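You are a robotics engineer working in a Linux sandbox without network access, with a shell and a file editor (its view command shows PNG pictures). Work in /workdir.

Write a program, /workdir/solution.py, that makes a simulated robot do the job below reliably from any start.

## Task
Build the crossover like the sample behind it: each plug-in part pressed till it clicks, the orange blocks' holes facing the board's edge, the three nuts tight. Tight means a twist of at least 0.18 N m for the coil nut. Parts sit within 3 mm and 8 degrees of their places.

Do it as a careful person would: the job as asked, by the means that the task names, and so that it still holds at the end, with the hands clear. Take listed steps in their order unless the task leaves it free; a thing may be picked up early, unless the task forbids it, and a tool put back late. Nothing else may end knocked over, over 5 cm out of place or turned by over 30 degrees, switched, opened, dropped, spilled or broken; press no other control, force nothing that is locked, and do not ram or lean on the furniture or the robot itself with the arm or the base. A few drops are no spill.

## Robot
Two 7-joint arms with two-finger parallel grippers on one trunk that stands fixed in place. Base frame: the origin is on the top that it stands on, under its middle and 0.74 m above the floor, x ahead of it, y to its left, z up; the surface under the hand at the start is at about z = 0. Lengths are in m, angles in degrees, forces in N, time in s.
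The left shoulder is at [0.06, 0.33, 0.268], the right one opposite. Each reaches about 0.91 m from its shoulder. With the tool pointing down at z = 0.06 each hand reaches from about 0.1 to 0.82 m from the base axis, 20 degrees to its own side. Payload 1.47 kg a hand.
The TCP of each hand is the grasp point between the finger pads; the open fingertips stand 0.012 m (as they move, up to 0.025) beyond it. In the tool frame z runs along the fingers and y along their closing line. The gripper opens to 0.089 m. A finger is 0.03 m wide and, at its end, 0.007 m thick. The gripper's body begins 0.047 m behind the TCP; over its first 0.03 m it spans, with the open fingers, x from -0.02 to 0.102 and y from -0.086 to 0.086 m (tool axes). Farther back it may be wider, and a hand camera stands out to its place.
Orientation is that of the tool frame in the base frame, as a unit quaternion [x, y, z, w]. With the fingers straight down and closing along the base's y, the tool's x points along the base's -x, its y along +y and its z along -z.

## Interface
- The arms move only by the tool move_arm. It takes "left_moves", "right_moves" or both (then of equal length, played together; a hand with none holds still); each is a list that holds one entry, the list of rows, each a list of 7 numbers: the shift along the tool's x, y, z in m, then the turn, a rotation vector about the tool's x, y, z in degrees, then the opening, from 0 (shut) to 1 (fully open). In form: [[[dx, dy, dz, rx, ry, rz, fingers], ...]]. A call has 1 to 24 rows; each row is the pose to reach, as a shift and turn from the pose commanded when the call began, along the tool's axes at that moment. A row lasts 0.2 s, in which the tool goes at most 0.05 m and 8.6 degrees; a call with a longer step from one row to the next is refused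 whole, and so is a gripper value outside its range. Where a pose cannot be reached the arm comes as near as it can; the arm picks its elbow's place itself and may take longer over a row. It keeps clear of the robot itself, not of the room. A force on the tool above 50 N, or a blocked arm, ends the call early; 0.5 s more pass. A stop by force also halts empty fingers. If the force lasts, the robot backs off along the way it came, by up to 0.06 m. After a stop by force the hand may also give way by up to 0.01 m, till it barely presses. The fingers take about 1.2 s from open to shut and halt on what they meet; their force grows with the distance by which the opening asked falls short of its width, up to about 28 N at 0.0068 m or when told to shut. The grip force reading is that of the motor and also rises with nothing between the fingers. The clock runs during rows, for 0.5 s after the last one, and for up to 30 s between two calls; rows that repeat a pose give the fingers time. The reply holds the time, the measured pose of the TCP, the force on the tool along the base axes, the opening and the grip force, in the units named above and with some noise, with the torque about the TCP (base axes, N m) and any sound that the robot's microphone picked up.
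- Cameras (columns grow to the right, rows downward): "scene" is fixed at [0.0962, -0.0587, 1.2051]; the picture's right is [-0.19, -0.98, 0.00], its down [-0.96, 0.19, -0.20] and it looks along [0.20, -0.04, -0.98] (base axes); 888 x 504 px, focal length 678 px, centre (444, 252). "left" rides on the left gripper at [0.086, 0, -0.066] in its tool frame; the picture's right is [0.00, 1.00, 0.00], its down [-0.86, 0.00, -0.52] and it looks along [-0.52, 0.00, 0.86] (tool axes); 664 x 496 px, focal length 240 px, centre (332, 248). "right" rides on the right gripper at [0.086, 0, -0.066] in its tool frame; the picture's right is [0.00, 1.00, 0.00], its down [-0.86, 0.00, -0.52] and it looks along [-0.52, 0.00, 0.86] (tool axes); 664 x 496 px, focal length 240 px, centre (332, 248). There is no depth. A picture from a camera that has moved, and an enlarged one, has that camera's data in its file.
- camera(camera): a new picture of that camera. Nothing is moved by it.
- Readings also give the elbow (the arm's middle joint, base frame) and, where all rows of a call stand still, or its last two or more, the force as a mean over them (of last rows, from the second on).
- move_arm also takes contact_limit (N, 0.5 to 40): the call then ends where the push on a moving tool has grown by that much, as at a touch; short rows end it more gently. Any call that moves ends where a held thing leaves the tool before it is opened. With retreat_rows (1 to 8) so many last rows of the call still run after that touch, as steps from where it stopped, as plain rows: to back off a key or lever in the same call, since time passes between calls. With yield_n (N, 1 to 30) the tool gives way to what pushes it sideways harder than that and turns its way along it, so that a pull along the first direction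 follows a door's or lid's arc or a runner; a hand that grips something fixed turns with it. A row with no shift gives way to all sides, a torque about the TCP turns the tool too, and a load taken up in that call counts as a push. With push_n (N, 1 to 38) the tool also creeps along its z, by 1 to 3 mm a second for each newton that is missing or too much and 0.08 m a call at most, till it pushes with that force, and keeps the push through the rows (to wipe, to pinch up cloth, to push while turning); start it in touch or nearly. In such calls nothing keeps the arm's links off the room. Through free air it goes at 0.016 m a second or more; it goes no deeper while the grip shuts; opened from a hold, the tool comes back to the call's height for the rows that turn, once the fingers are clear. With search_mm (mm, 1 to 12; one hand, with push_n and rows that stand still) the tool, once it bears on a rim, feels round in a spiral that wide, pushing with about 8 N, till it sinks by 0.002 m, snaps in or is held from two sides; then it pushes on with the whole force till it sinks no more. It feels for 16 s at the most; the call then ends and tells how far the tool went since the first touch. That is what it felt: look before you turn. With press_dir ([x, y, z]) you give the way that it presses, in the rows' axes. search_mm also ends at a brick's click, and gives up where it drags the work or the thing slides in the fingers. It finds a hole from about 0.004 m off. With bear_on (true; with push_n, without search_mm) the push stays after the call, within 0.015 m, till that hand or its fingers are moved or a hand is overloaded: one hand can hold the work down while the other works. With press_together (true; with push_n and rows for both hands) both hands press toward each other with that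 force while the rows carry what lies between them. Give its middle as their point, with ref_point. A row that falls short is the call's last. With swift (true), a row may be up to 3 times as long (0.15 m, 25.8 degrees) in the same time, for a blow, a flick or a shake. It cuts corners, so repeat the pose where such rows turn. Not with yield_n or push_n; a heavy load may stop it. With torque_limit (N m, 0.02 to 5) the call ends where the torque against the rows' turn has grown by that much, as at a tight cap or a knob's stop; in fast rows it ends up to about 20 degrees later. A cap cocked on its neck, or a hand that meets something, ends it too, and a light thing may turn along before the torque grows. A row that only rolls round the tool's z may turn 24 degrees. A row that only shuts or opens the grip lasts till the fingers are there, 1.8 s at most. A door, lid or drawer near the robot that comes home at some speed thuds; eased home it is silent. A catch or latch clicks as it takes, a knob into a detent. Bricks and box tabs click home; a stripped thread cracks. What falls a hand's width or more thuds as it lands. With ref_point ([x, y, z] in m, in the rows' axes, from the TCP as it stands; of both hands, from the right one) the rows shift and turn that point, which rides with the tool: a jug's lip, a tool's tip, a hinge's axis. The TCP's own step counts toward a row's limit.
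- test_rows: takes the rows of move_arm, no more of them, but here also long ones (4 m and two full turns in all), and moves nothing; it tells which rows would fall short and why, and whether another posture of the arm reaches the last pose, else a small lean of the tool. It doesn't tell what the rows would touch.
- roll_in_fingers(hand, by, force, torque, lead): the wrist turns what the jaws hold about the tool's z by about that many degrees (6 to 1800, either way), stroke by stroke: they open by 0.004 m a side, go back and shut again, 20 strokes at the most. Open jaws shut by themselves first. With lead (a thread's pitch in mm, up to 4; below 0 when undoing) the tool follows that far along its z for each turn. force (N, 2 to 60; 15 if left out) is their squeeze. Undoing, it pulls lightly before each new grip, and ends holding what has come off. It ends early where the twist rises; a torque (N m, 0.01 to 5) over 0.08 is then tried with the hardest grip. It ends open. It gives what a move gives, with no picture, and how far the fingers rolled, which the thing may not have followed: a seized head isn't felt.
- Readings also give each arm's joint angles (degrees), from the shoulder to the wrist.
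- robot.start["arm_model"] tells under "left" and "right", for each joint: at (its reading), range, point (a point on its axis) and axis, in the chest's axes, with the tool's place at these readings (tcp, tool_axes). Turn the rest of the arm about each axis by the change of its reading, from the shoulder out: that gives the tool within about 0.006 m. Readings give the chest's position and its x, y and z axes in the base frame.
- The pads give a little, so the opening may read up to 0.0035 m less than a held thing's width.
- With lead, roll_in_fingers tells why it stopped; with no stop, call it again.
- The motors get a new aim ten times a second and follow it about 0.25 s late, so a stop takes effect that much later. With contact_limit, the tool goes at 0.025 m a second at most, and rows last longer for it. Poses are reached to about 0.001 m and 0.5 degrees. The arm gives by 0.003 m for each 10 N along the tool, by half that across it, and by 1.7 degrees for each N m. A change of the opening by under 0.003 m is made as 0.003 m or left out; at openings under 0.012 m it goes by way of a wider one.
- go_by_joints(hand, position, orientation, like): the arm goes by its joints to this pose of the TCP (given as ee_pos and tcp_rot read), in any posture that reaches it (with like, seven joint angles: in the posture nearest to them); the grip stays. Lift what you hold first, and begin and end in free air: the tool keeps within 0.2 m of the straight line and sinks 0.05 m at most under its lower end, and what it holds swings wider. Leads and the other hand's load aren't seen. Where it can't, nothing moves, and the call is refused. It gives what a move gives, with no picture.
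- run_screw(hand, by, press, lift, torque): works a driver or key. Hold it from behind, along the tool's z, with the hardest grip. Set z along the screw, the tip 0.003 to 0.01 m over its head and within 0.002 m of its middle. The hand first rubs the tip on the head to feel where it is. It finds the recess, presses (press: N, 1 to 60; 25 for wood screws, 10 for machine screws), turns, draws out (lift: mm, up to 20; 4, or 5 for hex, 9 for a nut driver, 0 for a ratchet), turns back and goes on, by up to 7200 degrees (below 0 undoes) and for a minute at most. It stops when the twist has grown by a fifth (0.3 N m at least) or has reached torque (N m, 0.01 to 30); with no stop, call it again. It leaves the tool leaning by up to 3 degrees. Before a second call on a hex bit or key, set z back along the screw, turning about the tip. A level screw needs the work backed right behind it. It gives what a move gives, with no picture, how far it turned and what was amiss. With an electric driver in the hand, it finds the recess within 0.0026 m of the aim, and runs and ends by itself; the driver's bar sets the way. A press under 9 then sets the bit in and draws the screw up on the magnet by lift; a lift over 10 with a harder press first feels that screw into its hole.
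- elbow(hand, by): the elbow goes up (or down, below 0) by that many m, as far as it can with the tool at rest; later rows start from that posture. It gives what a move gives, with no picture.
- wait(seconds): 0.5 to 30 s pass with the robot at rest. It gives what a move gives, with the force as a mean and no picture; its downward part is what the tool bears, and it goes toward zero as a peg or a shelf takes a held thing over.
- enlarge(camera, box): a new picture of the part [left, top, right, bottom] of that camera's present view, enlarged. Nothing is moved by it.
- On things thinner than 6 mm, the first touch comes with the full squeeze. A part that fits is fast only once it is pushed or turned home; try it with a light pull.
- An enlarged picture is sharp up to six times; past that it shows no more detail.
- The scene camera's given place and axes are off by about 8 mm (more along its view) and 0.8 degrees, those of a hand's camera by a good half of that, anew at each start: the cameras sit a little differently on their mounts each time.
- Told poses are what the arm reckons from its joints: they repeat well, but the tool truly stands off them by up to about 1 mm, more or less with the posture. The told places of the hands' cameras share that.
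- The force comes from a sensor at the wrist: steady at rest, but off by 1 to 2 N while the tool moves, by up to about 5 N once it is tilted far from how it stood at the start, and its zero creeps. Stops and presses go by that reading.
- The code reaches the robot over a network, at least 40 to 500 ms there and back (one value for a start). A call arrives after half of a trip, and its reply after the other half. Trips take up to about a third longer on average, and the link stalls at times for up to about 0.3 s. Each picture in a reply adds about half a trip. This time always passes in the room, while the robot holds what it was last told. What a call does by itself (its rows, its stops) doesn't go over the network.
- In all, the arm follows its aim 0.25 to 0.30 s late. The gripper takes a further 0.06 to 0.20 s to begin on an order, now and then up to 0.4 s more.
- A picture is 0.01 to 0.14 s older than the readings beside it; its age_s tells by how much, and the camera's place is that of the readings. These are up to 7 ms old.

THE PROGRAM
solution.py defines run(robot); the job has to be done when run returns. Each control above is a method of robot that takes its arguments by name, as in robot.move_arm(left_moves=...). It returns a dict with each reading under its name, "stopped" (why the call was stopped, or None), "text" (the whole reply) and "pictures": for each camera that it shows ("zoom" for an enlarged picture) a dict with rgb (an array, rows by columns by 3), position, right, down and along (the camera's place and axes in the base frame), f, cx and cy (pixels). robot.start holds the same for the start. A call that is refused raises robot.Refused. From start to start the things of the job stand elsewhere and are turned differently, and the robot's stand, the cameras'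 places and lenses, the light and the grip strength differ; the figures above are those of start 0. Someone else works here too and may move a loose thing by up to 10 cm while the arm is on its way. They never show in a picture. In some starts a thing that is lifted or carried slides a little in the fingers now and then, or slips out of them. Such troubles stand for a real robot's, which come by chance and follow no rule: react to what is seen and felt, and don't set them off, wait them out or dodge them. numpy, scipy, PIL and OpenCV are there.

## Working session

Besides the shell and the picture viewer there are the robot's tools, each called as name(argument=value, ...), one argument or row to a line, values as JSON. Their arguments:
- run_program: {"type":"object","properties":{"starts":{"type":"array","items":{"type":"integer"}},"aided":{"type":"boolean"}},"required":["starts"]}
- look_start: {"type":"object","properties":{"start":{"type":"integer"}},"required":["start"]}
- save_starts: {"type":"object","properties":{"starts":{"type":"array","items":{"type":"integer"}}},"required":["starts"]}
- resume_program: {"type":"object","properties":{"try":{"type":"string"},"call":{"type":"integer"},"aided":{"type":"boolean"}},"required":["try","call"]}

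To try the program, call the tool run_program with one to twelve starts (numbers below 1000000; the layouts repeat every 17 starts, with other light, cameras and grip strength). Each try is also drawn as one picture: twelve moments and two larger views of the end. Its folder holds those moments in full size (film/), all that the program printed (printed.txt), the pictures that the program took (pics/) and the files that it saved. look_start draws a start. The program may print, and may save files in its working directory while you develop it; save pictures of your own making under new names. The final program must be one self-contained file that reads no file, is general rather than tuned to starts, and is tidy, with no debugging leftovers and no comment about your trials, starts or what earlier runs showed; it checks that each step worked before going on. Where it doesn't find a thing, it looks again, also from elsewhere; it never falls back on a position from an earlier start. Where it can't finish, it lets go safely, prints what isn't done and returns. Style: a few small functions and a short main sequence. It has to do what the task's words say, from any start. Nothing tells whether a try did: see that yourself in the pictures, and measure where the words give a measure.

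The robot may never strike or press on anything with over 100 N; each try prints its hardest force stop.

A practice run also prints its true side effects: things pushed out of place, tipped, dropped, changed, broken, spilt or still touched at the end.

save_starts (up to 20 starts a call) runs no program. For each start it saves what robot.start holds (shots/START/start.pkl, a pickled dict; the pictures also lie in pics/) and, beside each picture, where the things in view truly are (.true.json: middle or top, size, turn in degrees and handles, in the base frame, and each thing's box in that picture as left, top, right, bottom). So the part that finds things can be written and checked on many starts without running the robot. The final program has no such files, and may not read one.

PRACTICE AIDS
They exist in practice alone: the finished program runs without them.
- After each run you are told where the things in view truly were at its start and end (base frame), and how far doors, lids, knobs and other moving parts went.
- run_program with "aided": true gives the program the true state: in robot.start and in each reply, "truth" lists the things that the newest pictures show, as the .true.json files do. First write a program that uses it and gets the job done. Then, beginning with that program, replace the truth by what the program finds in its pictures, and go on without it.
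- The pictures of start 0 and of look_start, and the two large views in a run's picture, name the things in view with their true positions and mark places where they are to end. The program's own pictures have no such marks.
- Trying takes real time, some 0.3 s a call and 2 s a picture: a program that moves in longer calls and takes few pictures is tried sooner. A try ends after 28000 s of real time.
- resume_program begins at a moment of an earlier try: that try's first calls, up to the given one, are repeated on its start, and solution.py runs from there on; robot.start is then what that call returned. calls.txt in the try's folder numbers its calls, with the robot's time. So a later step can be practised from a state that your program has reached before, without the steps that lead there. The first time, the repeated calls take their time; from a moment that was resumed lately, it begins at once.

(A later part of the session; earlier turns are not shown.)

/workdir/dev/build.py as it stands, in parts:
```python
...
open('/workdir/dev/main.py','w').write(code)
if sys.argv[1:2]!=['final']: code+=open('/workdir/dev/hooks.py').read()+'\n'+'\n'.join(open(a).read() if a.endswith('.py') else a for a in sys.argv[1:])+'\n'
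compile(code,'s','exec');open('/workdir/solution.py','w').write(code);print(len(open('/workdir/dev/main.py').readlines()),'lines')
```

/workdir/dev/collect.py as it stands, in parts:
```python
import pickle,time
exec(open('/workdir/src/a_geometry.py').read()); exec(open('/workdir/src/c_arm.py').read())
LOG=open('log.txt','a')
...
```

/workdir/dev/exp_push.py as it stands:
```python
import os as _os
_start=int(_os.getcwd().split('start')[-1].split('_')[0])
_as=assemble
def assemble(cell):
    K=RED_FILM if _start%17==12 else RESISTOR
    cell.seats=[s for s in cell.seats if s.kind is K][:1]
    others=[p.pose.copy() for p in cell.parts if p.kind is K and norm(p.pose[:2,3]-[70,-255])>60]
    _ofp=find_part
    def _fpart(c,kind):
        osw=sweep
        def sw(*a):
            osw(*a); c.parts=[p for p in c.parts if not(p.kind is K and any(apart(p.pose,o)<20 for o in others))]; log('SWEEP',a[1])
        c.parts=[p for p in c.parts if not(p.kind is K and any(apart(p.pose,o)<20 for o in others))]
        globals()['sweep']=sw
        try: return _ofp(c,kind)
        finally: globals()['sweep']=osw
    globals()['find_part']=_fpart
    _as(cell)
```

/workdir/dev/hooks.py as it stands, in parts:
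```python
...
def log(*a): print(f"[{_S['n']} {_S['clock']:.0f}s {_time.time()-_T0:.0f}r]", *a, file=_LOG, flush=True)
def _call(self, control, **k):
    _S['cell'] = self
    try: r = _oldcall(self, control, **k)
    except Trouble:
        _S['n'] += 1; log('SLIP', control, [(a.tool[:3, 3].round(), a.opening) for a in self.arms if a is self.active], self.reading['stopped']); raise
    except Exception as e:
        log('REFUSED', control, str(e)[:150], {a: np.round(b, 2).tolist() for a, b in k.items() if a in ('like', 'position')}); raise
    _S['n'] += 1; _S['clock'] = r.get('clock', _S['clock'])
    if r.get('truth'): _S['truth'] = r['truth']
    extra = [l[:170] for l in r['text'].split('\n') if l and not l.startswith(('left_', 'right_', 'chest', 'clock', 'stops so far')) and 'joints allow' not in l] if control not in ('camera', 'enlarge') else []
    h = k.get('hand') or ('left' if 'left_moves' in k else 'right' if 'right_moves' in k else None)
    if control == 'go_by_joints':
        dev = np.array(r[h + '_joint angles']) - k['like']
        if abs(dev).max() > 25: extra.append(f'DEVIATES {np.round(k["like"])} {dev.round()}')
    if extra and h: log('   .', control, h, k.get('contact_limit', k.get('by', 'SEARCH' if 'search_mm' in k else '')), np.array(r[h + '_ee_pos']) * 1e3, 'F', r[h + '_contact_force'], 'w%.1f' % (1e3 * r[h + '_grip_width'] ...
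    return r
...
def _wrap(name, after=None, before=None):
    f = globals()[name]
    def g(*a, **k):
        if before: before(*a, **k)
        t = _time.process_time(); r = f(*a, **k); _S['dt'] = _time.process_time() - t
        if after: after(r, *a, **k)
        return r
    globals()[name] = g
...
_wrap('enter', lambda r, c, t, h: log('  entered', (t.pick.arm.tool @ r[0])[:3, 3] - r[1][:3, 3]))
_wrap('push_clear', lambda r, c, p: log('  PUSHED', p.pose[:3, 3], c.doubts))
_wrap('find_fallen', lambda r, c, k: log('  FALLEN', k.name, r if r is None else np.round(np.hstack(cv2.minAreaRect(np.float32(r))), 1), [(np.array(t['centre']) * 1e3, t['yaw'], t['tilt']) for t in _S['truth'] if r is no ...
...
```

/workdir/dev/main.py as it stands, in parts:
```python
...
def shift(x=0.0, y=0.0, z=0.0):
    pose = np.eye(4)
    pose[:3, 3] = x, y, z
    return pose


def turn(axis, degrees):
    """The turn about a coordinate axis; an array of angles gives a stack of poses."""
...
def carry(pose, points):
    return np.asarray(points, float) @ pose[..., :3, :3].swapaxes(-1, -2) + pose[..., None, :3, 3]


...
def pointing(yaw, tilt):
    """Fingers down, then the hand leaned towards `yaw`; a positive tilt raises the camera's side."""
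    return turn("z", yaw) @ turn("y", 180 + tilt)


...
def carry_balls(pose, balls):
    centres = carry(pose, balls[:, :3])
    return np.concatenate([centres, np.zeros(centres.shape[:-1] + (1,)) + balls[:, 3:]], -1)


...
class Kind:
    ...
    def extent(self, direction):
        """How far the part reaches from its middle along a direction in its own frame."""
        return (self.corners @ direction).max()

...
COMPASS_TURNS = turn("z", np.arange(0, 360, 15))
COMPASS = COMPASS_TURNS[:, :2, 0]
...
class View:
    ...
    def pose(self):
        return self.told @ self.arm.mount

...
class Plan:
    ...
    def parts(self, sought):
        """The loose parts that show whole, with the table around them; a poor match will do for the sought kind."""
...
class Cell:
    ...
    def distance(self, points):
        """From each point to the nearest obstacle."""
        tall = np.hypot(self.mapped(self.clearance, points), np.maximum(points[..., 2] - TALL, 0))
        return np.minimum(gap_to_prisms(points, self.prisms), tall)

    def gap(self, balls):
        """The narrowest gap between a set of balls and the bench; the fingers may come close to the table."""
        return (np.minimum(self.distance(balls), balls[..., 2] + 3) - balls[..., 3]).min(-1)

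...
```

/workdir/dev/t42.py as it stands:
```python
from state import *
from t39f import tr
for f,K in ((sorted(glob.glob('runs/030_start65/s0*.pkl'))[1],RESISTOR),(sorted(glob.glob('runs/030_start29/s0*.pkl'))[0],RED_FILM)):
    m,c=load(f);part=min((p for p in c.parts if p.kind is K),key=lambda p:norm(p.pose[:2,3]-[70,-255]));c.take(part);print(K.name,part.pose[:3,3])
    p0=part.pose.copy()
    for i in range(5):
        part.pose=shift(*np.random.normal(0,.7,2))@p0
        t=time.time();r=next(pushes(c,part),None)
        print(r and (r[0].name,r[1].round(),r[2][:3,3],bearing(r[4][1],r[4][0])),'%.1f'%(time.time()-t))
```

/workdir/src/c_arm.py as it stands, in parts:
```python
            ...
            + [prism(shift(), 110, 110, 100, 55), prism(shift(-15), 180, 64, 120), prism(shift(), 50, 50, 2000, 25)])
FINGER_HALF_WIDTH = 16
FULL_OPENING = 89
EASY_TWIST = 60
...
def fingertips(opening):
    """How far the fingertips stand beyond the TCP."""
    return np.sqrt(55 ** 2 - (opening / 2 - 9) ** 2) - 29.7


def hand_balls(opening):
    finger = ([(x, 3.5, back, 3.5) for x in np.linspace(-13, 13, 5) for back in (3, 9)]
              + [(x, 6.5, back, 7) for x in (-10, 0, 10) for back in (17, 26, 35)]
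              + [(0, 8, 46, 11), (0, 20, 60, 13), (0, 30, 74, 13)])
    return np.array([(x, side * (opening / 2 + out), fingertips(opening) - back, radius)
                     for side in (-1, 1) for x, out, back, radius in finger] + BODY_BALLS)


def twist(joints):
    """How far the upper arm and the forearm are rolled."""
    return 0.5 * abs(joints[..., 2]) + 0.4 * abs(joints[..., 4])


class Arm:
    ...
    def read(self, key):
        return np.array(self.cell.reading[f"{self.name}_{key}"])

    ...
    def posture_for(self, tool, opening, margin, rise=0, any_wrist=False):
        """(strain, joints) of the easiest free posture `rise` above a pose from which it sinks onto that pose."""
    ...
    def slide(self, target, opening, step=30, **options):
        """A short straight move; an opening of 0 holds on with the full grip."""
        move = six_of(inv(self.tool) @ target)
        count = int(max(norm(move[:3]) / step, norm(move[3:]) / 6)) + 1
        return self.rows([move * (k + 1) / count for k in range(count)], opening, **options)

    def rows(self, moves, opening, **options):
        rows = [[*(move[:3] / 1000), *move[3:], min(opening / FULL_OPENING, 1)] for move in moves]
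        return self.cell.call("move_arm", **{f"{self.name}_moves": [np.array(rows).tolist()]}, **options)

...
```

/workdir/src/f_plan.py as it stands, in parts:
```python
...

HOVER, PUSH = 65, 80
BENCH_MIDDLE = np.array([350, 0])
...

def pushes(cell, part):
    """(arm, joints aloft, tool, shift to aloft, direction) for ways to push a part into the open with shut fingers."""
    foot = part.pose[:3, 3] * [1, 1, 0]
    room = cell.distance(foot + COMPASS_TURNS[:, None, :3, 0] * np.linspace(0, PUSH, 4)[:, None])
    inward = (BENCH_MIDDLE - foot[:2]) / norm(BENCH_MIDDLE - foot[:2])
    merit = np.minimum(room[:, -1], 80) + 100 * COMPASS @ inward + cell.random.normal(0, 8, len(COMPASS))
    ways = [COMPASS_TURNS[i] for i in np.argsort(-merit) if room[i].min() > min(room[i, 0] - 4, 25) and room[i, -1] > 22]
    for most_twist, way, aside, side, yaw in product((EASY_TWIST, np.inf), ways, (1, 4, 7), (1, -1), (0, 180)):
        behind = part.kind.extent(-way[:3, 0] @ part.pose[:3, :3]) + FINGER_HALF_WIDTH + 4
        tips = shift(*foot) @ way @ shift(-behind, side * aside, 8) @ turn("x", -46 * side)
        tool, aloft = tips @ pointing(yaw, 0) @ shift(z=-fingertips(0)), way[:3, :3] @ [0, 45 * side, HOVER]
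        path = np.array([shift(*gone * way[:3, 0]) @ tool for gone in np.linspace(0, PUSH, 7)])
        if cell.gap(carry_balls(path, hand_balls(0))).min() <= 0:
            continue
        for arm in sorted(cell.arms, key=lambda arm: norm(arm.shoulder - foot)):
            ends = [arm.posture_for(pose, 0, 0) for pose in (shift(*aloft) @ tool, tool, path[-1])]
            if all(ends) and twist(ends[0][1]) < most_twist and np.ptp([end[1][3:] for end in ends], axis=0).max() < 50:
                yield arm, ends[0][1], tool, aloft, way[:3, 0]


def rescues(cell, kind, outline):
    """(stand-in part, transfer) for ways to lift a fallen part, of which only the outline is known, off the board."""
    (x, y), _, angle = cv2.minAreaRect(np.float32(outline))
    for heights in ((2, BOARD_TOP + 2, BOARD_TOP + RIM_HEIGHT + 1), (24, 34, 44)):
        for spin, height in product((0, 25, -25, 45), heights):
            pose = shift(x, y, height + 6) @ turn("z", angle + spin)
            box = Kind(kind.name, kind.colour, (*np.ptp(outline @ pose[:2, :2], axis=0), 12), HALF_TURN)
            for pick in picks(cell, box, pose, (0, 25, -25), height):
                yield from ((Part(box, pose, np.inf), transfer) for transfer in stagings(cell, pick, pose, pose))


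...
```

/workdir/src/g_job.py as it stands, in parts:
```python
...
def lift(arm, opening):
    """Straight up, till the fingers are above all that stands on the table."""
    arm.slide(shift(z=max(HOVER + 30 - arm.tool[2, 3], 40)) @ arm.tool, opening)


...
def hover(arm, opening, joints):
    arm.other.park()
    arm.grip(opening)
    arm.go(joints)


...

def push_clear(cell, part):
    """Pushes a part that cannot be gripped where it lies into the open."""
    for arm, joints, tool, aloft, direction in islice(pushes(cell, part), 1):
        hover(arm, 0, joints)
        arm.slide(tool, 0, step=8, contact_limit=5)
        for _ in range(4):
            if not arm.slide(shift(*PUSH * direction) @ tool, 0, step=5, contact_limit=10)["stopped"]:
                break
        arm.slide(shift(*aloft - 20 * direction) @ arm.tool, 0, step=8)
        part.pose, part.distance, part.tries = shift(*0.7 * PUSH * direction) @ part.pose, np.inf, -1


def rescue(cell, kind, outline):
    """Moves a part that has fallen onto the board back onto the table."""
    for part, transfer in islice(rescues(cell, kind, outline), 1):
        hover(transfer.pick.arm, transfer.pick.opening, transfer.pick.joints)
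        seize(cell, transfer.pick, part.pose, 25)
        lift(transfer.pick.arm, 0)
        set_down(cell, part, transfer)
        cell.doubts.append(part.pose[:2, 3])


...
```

View /workdir/view/a.png

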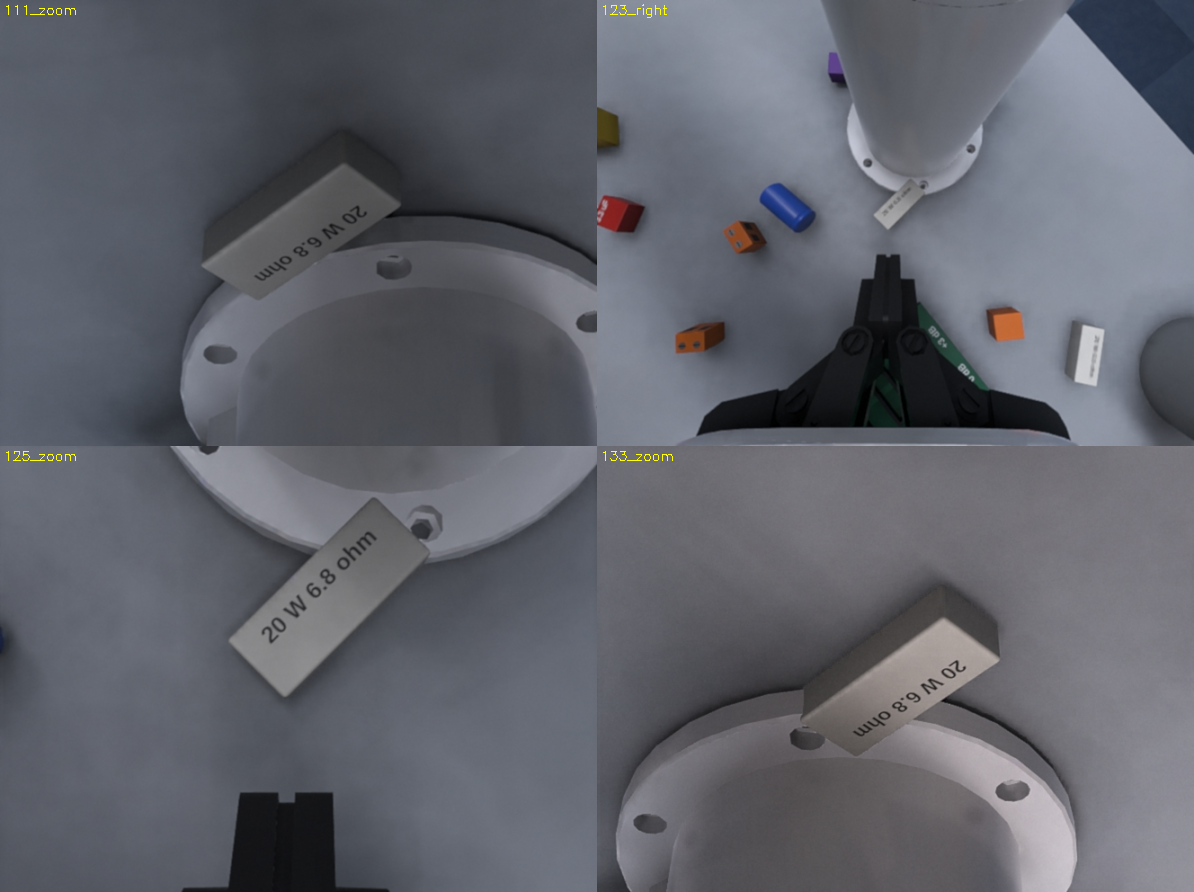

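```bash
cd /workdir; cp -r src bak/src031
cat > /tmp/e.py <<'E'
s=open('/workdir/src/f_plan.py').read()
a=s.index('def pushes');b=s.index('def rescues')
new='''def drags(cell, part):
    """(arm, joints aloft, tool, pull) for ways to set the shut fingers' edge on a part and draw it into the open."""
    foot, height = part.pose[:3, 3] * [1, 1, 0], part.pose[2, 3] + part.kind.extent(part.pose[2, :3])
    room = cell.distance(foot + COMPASS_TURNS[:, None, :3, 0] * np.linspace(DRAG / 3, DRAG, 3)[:, None]).min(1)
    inward = (BENCH_MIDDLE - foot[:2]) / norm(BENCH_MIDDLE - foot[:2])
    merit = 3 * np.minimum(room, 40) + 60 * COMPASS @ inward + cell.random.normal(0, 8, len(COMPASS))
    ways = COMPASS_TURNS[np.argsort(-merit)[:8]]
    corner = max(carry(part.pose, part.kind.corners) * [1, 1, 0], key=lambda corner: cell.distance(corner))
    for most_twist, share, way, lean, side in product((EASY_TWIST, np.inf), (0, 0.3, 0.55, 0.7), ways, (46, 30), (0, 20, -20)):
        edge = shift(*foot + share * (corner - foot)) @ shift(z=height) @ way @ turn("z", side) @ turn("y", lean)
        pull = DRAG * way[:3, 0]
        for arm, yaw in product(sorted(cell.arms, key=lambda arm: norm(arm.shoulder - foot)), (90, -90)):
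            tool = edge @ shift(x=-FINGER_THICKNESS) @ pointing(yaw, 0) @ shift(z=-fingertips(0))
            path = np.array([shift(*gone * pull) @ tool for gone in np.linspace(0, 1, 7)])
            if cell.gap(carry_balls(path, hand_balls(0))).min() < 2.5:
                continue
            near = arm.posture_for(tool, 0, 2.5)
            far = near and arm.posture_for(path[-1], 0, 2.5, HOVER)
            if far and twist(far[1]) < most_twist and abs(far[1] - near[1])[3:].max() < 50:
                yield arm, far[1], tool, pull


'''
s=s[:a]+new+s[b:]
s=s.replace('HOVER, PUSH = 65, 80','HOVER, DRAG = 65, 90')
open('/workdir/src/f_plan.py','w').write(s)
s=open('/workdir/src/g_job.py').read()
a=s.index('def push_clear');b=s.index('def rescue(')
new='''def drag_clear(cell, part):
    """Draws a part that cannot be gripped where it lies into the open, pressing lightly on its top."""
    for arm, joints, tool, pull in islice(drags(cell, part), 1):
        hover(arm, 0, joints)
        for _ in range(3):
            if not arm.slide(shift(z=4) @ tool, 0, step=8, contact_limit=6)["stopped"]:
                break
        pressing = {"push_n": 10, "press_dir": (-tool[2, :3]).tolist()}
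        arm.rows([np.zeros(6)] * 6, 0, **pressing)
        arm.slide(shift(*pull) @ arm.tool, 0, step=4, **pressing)
        lift(arm, 0)
        cell.doubts.append(part.pose[:2, 3] + pull[:2] / 2)
        cell.parts.remove(part)


'''
s=s[:a]+new+s[b:]
s=s.replace('push_clear(cell, part)','drag_clear(cell, part)')
open('/workdir/src/g_job.py','w').write(s)
s=open('/workdir/src/c_arm.py').read()
s=s.replace('FINGER_HALF_WIDTH = 16','FINGER_HALF_WIDTH, FINGER_THICKNESS = 16, 7')
open('/workdir/src/c_arm.py','w').write(s)
s=open('/workdir/dev/hooks.py').read()
s=s.replace("_wrap('push_clear', lambda r, c, p: log('  PUSHED'","_wrap('drag_clear', lambda r, c, p: log('  DRAGGED'")
s=s.replace("    if extra and h:","    if 'push_n' in k and not extra: extra=['pushn']\n    if extra and h:")
open('/workdir/dev/hooks.py','w').write(s)
E
python /tmp/e.py; python dev/build.py dev/exp_push.py; sed -i 's/pushes(c,part)/drags(c,part)/; s/bearing(r\[4\]\[1\],r\[4\]\[0\])/r[2][:3,2]*100,r[3]/' dev/t42.py; python dev/t42.py
```

```text
1561 lines
power resistor [  78.3 -257.6    6. ]
('right', array([-21.,  -1.,  83., 145.,   2.,  81.,  90.]), array([  97.4, -239.9,   34.1]), array([-36. , -62.3, -69.5]), array([45. , 77.9,  0. ])) 0.5
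('right', array([-21.,  -2.,  84., 145.,   3.,  81.,  90.]), array([  95.5, -238.9,   34.1]), array([-36. , -62.3, -69.5]), array([45. , 77.9,  0. ])) 0.4
('right', array([-15.,  -2.,  77., 145.,   3.,  81.,  90.]), array([  96.6, -240.6,   34.1]), array([-36. , -62.3, -69.5]), array([45. , 77.9,  0. ])) 0.4
('right', array([-24.,  -1.,  86., 145.,   3.,  81.,  90.]), array([  97.3, -239.4,   34.1]), array([-36. , -62.3, -69.5]), array([45. , 77.9,  0. ])) 0.5
('right', array([-11.,  -2.,  73., 145.,   3.,  81.,  90.]), array([  96.3, -241.1,   34.1]), array([-36. , -62.3, -69.5]), array([45. , 77.9,  0. ])) 0.4
red film capacitor [  59.6 -247.     7. ]
('right', array([ 30.,  -2.,  47., 146.,  -1.,  81.,  87.]), array([  62.1, -233.8,   36.1]), array([-12.5, -70.8, -69.5]), array([45. , 77.9,  0. ])) 0.1
('right', array([ 33.,  -2.,  44., 147.,  -1.,  81.,  87.]), array([  62.6, -234.5,   36.1]), array([-12.5, -70.8, -69.5]), array([45. , 77.9,  0. ])) 0.0
('right', array([ 29.,  -3.,  49., 147.,  -0.,  81.,  87.]), array([  60.5, -233.8,   36.1]), array([-12.5, -70.8, -69.5]), array([45. , 77.9,  0. ])) 0.0
('right', array([ 31.,  -3.,  47., 147.,  -0.,  81.,  87.]), array([  60.8, -234.4,   36.1]), array([-12.5, -70.8, -69.5]), array([45. , 77.9,  0. ])) 0.1
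('right', array([ 22.,  -2.,  46., 146.,   6.,  81.,  93.]), array([  65.6, -231.4,   36.1]), array([-36. , -62.3, -69.5]), array([45. , 77.9,  0. ])) 0.2
```

run_program(
  starts=[12,29,14,31],
  aided=true,
)

```text
start 12: the program ran to its end; ended at 346 s after 195 calls; force stops 0; side effects: none; picture: runs/032_start12/film.png
truly, at the start (base frame, m): crossover board middle [0.264, 0.021, 0.026], turned -86.0 degrees; large coil middle [0.188, 0.406, 0.016], turned -76.0 degrees; medium coil middle [0.615, 0.226, 0.014], turned -176.0 degrees; small coil middle [0.369, 0.271, 0.011], turned 74.0 degrees; coil nut middle [0.306, 0.298, 0.009], turned -125.0 degrees; coil nut middle [0.465, 0.226, 0.009], turned -75.0 degrees; coil nut middle [0.426, 0.39, 0.009], turned -34.0 degrees; round capacitor middle [0.193, -0.211, 0.013], turned 44.0 degrees; round capacitor middle [0.279, -0.449, 0.013], turned -53.0 degrees; film capacitor middle [0.416, -0.174, 0.009], turned -159.0 degrees; film capacitor middle [0.062, -0.248, 0.007], turned -31.0 degrees; power resistor middle [0.377, -0.339, 0.006], turned -139.0 degrees; power resistor middle [0.22, 0.221, 0.006], turned 149.0 degrees; terminal block middle [0.342, -0.169, 0.008], turned 119.0 degrees; terminal block middle [0.32, -0.223, 0.011], turned -120.0 degrees; terminal block middle [0.269, -0.337, 0.008], turned -50.0 degrees
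truly, at the end (base frame, m): crossover board middle [0.264, 0.021, 0.026], turned -86.0 degrees; large coil middle [0.188, 0.406, 0.016], turned -76.0 degrees; medium coil middle [0.615, 0.226, 0.014], turned -176.0 degrees; small coil middle [0.369, 0.271, 0.011], turned 74.0 degrees; coil nut middle [0.306, 0.298, 0.009], turned -125.0 degrees; coil nut middle [0.465, 0.226, 0.009], turned -75.0 degrees; coil nut middle [0.426, 0.39, 0.009], turned -34.0 degrees; round capacitor middle [0.193, -0.211, 0.013], turned 44.0 degrees; round capacitor middle [0.279, -0.449, 0.013], turned -53.0 degrees; film capacitor middle [0.416, -0.174, 0.009], turned -159.0 degrees; film capacitor middle [0.256, -0.025, 0.022], turned 94.0 degrees; power resistor middle [0.377, -0.339, 0.006], turned -139.0 degrees; power resistor middle [0.22, 0.221, 0.006], turned 149.0 degrees; terminal block middle [0.342, -0.169, 0.008], turned 119.0 degrees; terminal block middle [0.32, -0.223, 0.011], turned -120.0 degrees; terminal block middle [0.269, -0.337, 0.008], turned -50.0 degrees

start 29: the program ran to its end; ended at 315 s after 163 calls; force stops 0; side effects: none; picture: runs/032_start29/film.png
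truly, at the start (base frame, m): crossover board middle [0.264, 0.021, 0.026], turned -86.0 degrees; large coil middle [0.188, 0.406, 0.016], turned -76.0 degrees; medium coil middle [0.615, 0.226, 0.014], turned -176.0 degrees; small coil middle [0.369, 0.271, 0.011], turned 74.0 degrees; coil nut middle [0.306, 0.298, 0.009], turned -125.0 degrees; coil nut middle [0.465, 0.226, 0.009], turned -75.0 degrees; coil nut middle [0.426, 0.39, 0.009], turned -34.0 degrees; round capacitor middle [0.193, -0.211, 0.013], turned 44.0 degrees; round capacitor middle [0.279, -0.449, 0.013], turned -53.0 degrees; film capacitor middle [0.416, -0.174, 0.009], turned -159.0 degrees; film capacitor middle [0.062, -0.248, 0.007], turned -31.0 degrees; power resistor middle [0.377, -0.339, 0.006], turned -139.0 degrees; power resistor middle [0.22, 0.221, 0.006], turned 149.0 degrees; terminal block middle [0.342, -0.169, 0.008], turned 119.0 degrees; terminal block middle [0.32, -0.223, 0.011], turned -120.0 degrees; terminal block middle [0.269, -0.337, 0.008], turned -50.0 degrees
truly, at the end (base frame, m): crossover board middle [0.264, 0.021, 0.026], turned -86.0 degrees; large coil middle [0.188, 0.406, 0.016], turned -76.0 degrees; medium coil middle [0.615, 0.226, 0.014], turned -176.0 degrees; small coil middle [0.369, 0.271, 0.011], turned 74.0 degrees; coil nut middle [0.306, 0.298, 0.009], turned -125.0 degrees; coil nut middle [0.465, 0.226, 0.009], turned -75.0 degrees; coil nut middle [0.426, 0.39, 0.009], turned -34.0 degrees; round capacitor middle [0.193, -0.211, 0.013], turned 44.0 degrees; round capacitor middle [0.279, -0.449, 0.013], turned -53.0 degrees; film capacitor middle [0.416, -0.174, 0.009], turned -159.0 degrees; film capacitor middle [0.256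, -0.025, 0.022], turned -85.0 degrees; power resistor middle [0.377, -0.339, 0.006], turned -139.0 degrees; power resistor middle [0.22, 0.221, 0.006], turned 149.0 degrees; terminal block middle [0.342, -0.169, 0.008], turned 119.0 degrees; terminal block middle [0.32, -0.223, 0.011], turned -120.0 degrees; terminal block middle [0.269, -0.337, 0.008], turned -50.0 degrees

start 14: the program ran to its end; ended at 290 s after 183 calls; force stops 0; side effects: none; picture: runs/032_start14/film.png
truly, at the start (base frame, m): crossover board middle [0.247, -0.051, 0.026], turned -89.0 degrees; large coil middle [0.395, 0.363, 0.016], turned -160.0 degrees; medium coil middle [0.157, 0.161, 0.014], turned 45.0 degrees; small coil middle [0.411, 0.053, 0.011], turned 54.0 degrees; coil nut middle [0.378, 0.134, 0.009], turned -158.0 degrees; coil nut middle [0.36, 0.215, 0.009], turned -70.0 degrees; coil nut middle [0.444, 0.167, 0.009], turned -83.0 degrees; round capacitor middle [0.403, -0.109, 0.013], turned -16.0 degrees; round capacitor middle [0.196, -0.34, 0.013], turned 102.0 degrees; film capacitor middle [0.302, -0.519, 0.009], turned -30.0 degrees; film capacitor middle [0.324, -0.434, 0.007], turned 32.0 degrees; power resistor middle [0.077, -0.259, 0.006], turned 7.0 degrees; power resistor middle [0.068, -0.08, 0.006], turned -140.0 degrees; terminal block middle [0.107, -0.143, 0.008], turned 148.0 degrees; terminal block middle [0.242, -0.343, 0.011], turned -94.0 degrees; terminal block middle [0.322, -0.297, 0.011], turned -33.0 degrees
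truly, at the end (base frame, m): crossover board middle [0.25, -0.048, 0.026], turned -89.0 degrees; large coil middle [0.395, 0.363, 0.016], turned -160.0 degrees; medium coil middle [0.157, 0.161, 0.014], turned 45.0 degrees; small coil middle [0.411, 0.053, 0.011], turned 54.0 degrees; coil nut middle [0.378, 0.134, 0.009], turned -158.0 degrees; coil nut middle [0.36, 0.215, 0.009], turned -70.0 degrees; coil nut middle [0.444, 0.167, 0.009], turned -83.0 degrees; round capacitor middle [0.403, -0.109, 0.013], turned -16.0 degrees; round capacitor middle [0.196, -0.34, 0.013], turned 102.0 degrees; film capacitor middle [0.302, -0.519, 0.009], turned -30.0 degrees; film capacitor middle [0.324, -0.434, 0.007], turned 32.0 degrees; power resistor middle [0.263, -0.16, 0.019], turned 92.0 degrees; power resistor middle [0.068, -0.08, 0.006], turned -140.0 degrees; terminal block middle [0.107, -0.143, 0.008], turned 148.0 degrees; terminal block middle [0.242, -0.343, 0.011], turned -94.0 degrees; terminal block middle [0.322, -0.297, 0.011], turned -33.0 degrees

start 31: the program ran to its end; ended at 451 s after 281 calls; force stops 0; side effects: none; picture: runs/032_start31/film.png
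truly, at the start (base frame, m): crossover board middle [0.247, -0.051, 0.026], turned -89.0 degrees; large coil middle [0.395, 0.362, 0.016], turned -160.0 degrees; medium coil middle [0.157, 0.161, 0.014], turned 45.0 degrees; small coil middle [0.411, 0.053, 0.011], turned 54.0 degrees; coil nut middle [0.378, 0.134, 0.009], turned -158.0 degrees; coil nut middle [0.36, 0.215, 0.009], turned -70.0 degrees; coil nut middle [0.444, 0.167, 0.009], turned -83.0 degrees; round capacitor middle [0.403, -0.109, 0.013], turned -16.0 degrees; round capacitor middle [0.196, -0.34, 0.013], turned 102.0 degrees; film capacitor middle [0.302, -0.519, 0.009], turned -30.0 degrees; film capacitor middle [0.324, -0.434, 0.007], turned 32.0 degrees; power resistor middle [0.068, -0.08, 0.006], turned -140.0 degrees; terminal block middle [0.107, -0.143, 0.008], turned 148.0 degrees; terminal block middle [0.242, -0.343, 0.011], turned -94.0 degrees; terminal block middle [0.322, -0.297, 0.011], turned -33.0 degrees; level link middle [0.078, -0.421, 0.007], turned -40.0 degrees
truly, at the end (base frame, m): crossover board middle [0.262, -0.033, 0.026], turned -90.0 degrees; large coil middle [0.395, 0.362, 0.016], turned -160.0 degrees; medium coil middle [0.157, 0.161, 0.014], turned 45.0 degrees; small coil middle [0.411, 0.053, 0.011], turned 54.0 degrees; coil nut middle [0.378, 0.134, 0.009], turned -158.0 degrees; coil nut middle [0.36, 0.215, 0.009], turned -70.0 degrees; coil nut middle [0.444, 0.167, 0.009], turned -83.0 degrees; round capacitor middle [0.403, -0.109, 0.013], turned -16.0 degrees; round capacitor middle [0.196, -0.34, 0.013], turned 102.0 degrees; film capacitor middle [0.302, -0.519, 0.009], turned -30.0 degrees; film capacitor middle [0.324, -0.434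, 0.007], turned 32.0 degrees; power resistor middle [0.273, -0.145, 0.019], turned -90.0 degrees; power resistor middle [0.068, -0.08, 0.006], turned -140.0 degrees; terminal block middle [0.107, -0.143, 0.008], turned 148.0 degrees; terminal block middle [0.242, -0.343, 0.011], turned -94.0 degrees; terminal block middle [0.322, -0.297, 0.011], turned -33.0 degrees
```

```bash
cd /workdir; for s in 12 29 14 31; do echo == $s; sed -n '/survey/,$p' runs/032_start$s/log.txt | grep -v "likely\|== fill\|survey\|plan none\|found no way to bring\|SWEEP\|held\|seat\|entered" | cut -c1-190 | head -14; done
```

```text
== 12
[82 144s 102r] inspected [  61.9 -248.2    7. ] x-30.7 top[-0.5 -0.9 -0. ] flips 1 [('film capa', array([ 0.1,  0.2, -0. ]), -31.0, 90)]
[88 153s 110r] inspected [  61.9 -248.6    7. ] x-30.6 top[-0.5 -0.9 -0. ] flips 1 [('film capa', array([ 0.1,  0.6, -0. ]), -31.0, 90)]
[92 167s 118r]    . move_arm right  [  65.8 -232.2   34.1] F [-1.1, -1.0, 10.6] w0.0 j7 92 ['pushn']
[93 172s 122r]    . move_arm right  [ 110.4 -155.6   20.6] F [-2.5, -4.3, 14.3] w0.0 j7 102 ['pushn']
[94 174s 124r]   DRAGGED [  61.9 -248.6    7. ] [array([  84.4, -209.7])]
[102 186s 138r] inspected [  83.8 -210.7    7. ] x-30.7 top[-0.5 -0.9 -0. ] flips 1 [('film capa', array([ 0.2,  0.7, -0. ]), -31.0, 90)]
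[102 186s 139r] plan 1.0s right SHIFT tilt 60 w 25/41 to [ 460. -260.] q [ 45. -21.  85. 159.  -5.  78. 153.] [ 67.  23. -31. 128. -46.  68. 144.]
[124 226s 167r] REFUSED go_by_joints it found no way there; nothing moved {'position': [0.16, -0.22, 0.21], 'like': [86.65, -55.15, -7.65, 160.15, -20.42, 97.16, -61.63]}
[132 238s 176r] REFUSED go_by_joints it found no way there; nothing moved {'position': [0.23, -0.09, 0.13], 'like': [62.36, -0.35, 16.08, 140.06, -30.7, 77.28, 150.17]}
[147 265s 194r] inspected [ 460.8 -260.     7. ] x-75.9 top[-1.  -0.2 -0. ] flips 1 [('film capa', array([ 0.2, -0. , -0. ]), -76.0, 90)]
[147 265s 194r] plan 0.3s left FLIP tilt 60 w 27/43 to [ 460. -260.] q [ -70.   59.   -5.   65.   70.   74. -120.] [-66.  52.   1.  65.  33.  61.  84.]
[170 311s 219r] inspected [ 459.9 -259.2   12.5] x104.7 top[0. 0. 1.] flips 0 [('film capa', array([ 1.1, -0.8,  0.5]), 104.0, 0)]
[170 311s 220r] plan 0.3s left FIT tilt 0 w 27/43 to [255.4 -25.3] q [-58.  63.   5.  41.  -5.  76. -69.] [-89.  -1.  27. 140.   1.  41. -66.]
[189 338s 239r]    . move_arm left 8 [254.3 -24.9  45.3] F [0.7, 0.0, 0.6] w27.1 j7 62 ['stopped in row 6 (left hand): touch']
== 29
[76 152s 105r] inspected [  60.5 -247.2    7. ] x-30.2 top[-0.5 -0.9 -0. ] flips 1 [('film capa', array([ 1.5, -0.8, -0. ]), -31.0, 90)]
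[81 159s 112r] inspected [  60.3 -247.1    7. ] x-30.2 top[-0.5 -0.9 -0. ] flips 1 [('film capa', array([ 1.7, -0.9, -0. ]), -31.0, 90)]
[85 173s 120r]    . move_arm right  [  63.3 -234.1   34.2] F [0.1, -1.2, 9.8] w0.0 j7 89 ['pushn']
[86 179s 125r]    . move_arm right  [ 107.5 -157.4   34.4] F [-1.7, -3.0, 9.5] w0.0 j7 96 ['pushn']
[87 180s 127r]   DRAGGED [  60.3 -247.1    7. ] [array([  82.8, -208.1])]
[97 196s 147r] inspected [ 104.5 -168.9    7. ] x-35.4 top[-0.6 -0.8 -0. ] flips 1 [('film capa', array([-1.5, -1.1, -0. ]), -36.0, 90)]
[97 196s 148r] plan 0.9s left SHIFT tilt 20 w 27/43 to [440. -60.] q [ -71.   10.  -11.  134.  -29.   25. -111.] [ -40.   16.   -4.  125.  -27.   25. -120.]
[115 227s 169r] inspected [440.9 -58.4   7. ] x10.8 top[ 0.2 -1.   0. ] flips 1 [('film capa', array([-0.9, -0.6, -0. ]), 10.0, 90)]
[115 227s 170r] plan 0.4s right FLIP tilt 60 w 27/35 to [440. -60.] q [  20.   19.  -10.  131.   75.   67. -147.] [ 48.  24.  -0. 108. -25.  69. -39.]
[138 268s 194r] inspected [438.6 -60.1  12.5] x11.4 top[0. 0. 1.] flips 0 [('film capa', array([0.4, 0.1, 0.5]), 11.0, 0)]
[138 268s 194r] plan 0.3s right FIT tilt 0 w 27/43 to [255.2 -24.3] q [ 36.  10.  -0. 128.   0.  42. -66.] [ 62.  -9.  -5. 149.  -1.  40.  54.]
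[157 298s 213r]    . move_arm right 8 [256.  -24.5  47.7] F [-0.1, -0.2, -0.4] w26.7 j7 53 ['stopped in row 5 (right hand): touch']
[159 307s 220r]    . move_arm right 8 [256.8 -25.2  44.2] F [0.2, 0.1, 0.9] w26.7 j7 52 ['stopped in row 3 (right hand): touch']
[160 310s 222r]    . move_arm right 22 [256.2 -24.9  43. ] F [-0.4, 0.0, 0.5] w26.7 j7 53 ['heard: snap', 'stopped in row 9 (right hand): touch']
== 14
[71 115s 87r] inspected [  76.7 -259.6    6. ] x-173.1 top[ 0.1 -1.   0. ] flips 1 [('power res', array([ 0.3,  0.6, -0. ]), 7.0, 90)]
[78 126s 95r] inspected [  77.5 -260.3    6. ] x-173.1 top[ 0.1 -1.   0. ] flips 1 [('power res', array([-0.5,  1.3, -0. ]), 7.0, 90)]
[82 139s 102r]    . move_arm right  [  95.2 -243.5   32.4] F [-0.3, 0.2, 9.1] w0.0 j7 90 ['pushn']
[83 144s 105r]    . move_arm right  [ 151.1 -186.9   27.3] F [-19.2, -13.3, 17.2] w0.0 j7 92 ['pushn']
[84 146s 106r]   DRAGGED [  77.5 -260.3    6. ] [array([ 109.3, -228.5])]
[92 157s 117r] inspected [  98.  -236.4    6. ] x2.4 top[ 0. -1.  0.] flips 1 [('power res', array([-1. ,  1.4, -0. ]), 2.0, 90)]
[92 157s 118r] plan 0.8s right SHIFT tilt 60 w 19/35 to [ 460. -440.] q [ 100.  -23.  -83.  160.    0.   79. -153.] [  55.  -60. -102.  149.    4.   25. -102.]
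[94 162s 121r] REFUSED go_by_joints it found no way there; nothing moved {'position': [0.11, -0.24, 0.09], 'like': [99.79, -23.2, -83.36, 160.35, 0.31, 79.42, -153.0]}
[95 163s 122r] REFUSED go_by_joints it found no way there; nothing moved {'position': [0.11, -0.24, 0.09], 'like': [99.79, -23.2, -83.36, 160.35, 0.31, 79.42, -153.0]}
[96 164s 124r] REFUSED go_by_joints it found no way there; nothing moved {'position': [0.11, -0.24, 0.09], 'like': [99.79, -23.2, -83.36, 160.35, 0.31, 79.42, -153.0]}
[97 165s 125r] REFUSED go_by_joints it found no way there; nothing moved {'position': [0.11, -0.24, 0.09], 'like': [99.79, -23.2, -83.36, 160.35, 0.31, 79.42, -153.0]}
[99 167s 126r] REFUSED go_by_joints it found no way there; nothing moved {'position': [0.11, -0.24, 0.09], 'like': [99.79, -23.2, -83.36, 160.35, 0.31, 79.42, -153.0]}
[99 167s 126r] TROUBLE the arm refused every way
[104 172s 132r] inspected [  98.2 -236.5    6. ] x2.3 top[ 0. -1.  0.] flips 1 [('power res', array([-1.2,  1.5, -0. ]), 2.0, 90)]
== 31
[69 116s 86r] inspected [  76.3 -259.2    6. ] x6.9 top[ 0.1 -1.   0. ] flips 1 [('power res', array([ 0.7,  0.2, -0. ]), 7.0, 90)]
[74 122s 91r] inspected [  76.3 -259.5    6. ] x7.1 top[ 0.1 -1.   0. ] flips 1 [('power res', array([ 0.7,  0.5, -0. ]), 7.0, 90)]
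[78 135s 98r]    . move_arm right  [  94.3 -241.2   32.6] F [0.1, -0.9, 8.6] w0.0 j7 90 ['pushn']
[79 140s 102r]    . move_arm right  [ 153.  -183.2   24. ] F [-8.7, -9.9, 7.6] w0.0 j7 94 ['pushn']
[80 142s 103r]   DRAGGED [  76.3 -259.5    6. ] [array([ 108.1, -227.7])]
[100 173s 133r] inspected [  87.6 -246.5    6. ] x4.4 top[ 0.1 -1.   0. ] flips 1 [('power res', array([ 0.4,  0.5, -0. ]), 4.0, 90)]
[100 173s 134r] plan 0.8s right SHIFT tilt 60 w 19/27 to [ 460. -440.] q [ 104.  -39.  -92.  158.  -13.   83. -141.] [  53.  -58. -103.  147.    4.   31. -105.]
[102 178s 138r] REFUSED go_by_joints it found no way there; nothing moved {'position': [0.12, -0.24, 0.09], 'like': [104.01, -38.66, -91.74, 157.67, -13.09, 82.92, -141.0]}
[103 179s 139r] REFUSED go_by_joints it found no way there; nothing moved {'position': [0.12, -0.24, 0.09], 'like': [104.01, -38.66, -91.74, 157.67, -13.09, 82.92, -141.0]}
[104 180s 140r] REFUSED go_by_joints it found no way there; nothing moved {'position': [0.12, -0.24, 0.09], 'like': [104.01, -38.66, -91.74, 157.67, -13.09, 82.92, -141.0]}
[105 181s 141r] REFUSED go_by_joints it found no way there; nothing moved {'position': [0.12, -0.24, 0.09], 'like': [104.01, -38.66, -91.74, 157.67, -13.09, 82.92, -141.0]}
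[106 182s 142r] REFUSED go_by_joints it found no way there; nothing moved {'position': [0.12, -0.24, 0.09], 'like': [104.01, -38.66, -91.74, 157.67, -13.09, 82.92, -141.0]}
[106 182s 142r] TROUBLE the arm refused every way
[112 189s 150r] inspected [  87.7 -246.8    6. ] x4.3 top[ 0.1 -1.   0. ] flips 1 [('power res', array([ 0.3,  0.8, -0. ]), 4.0, 90)]
```

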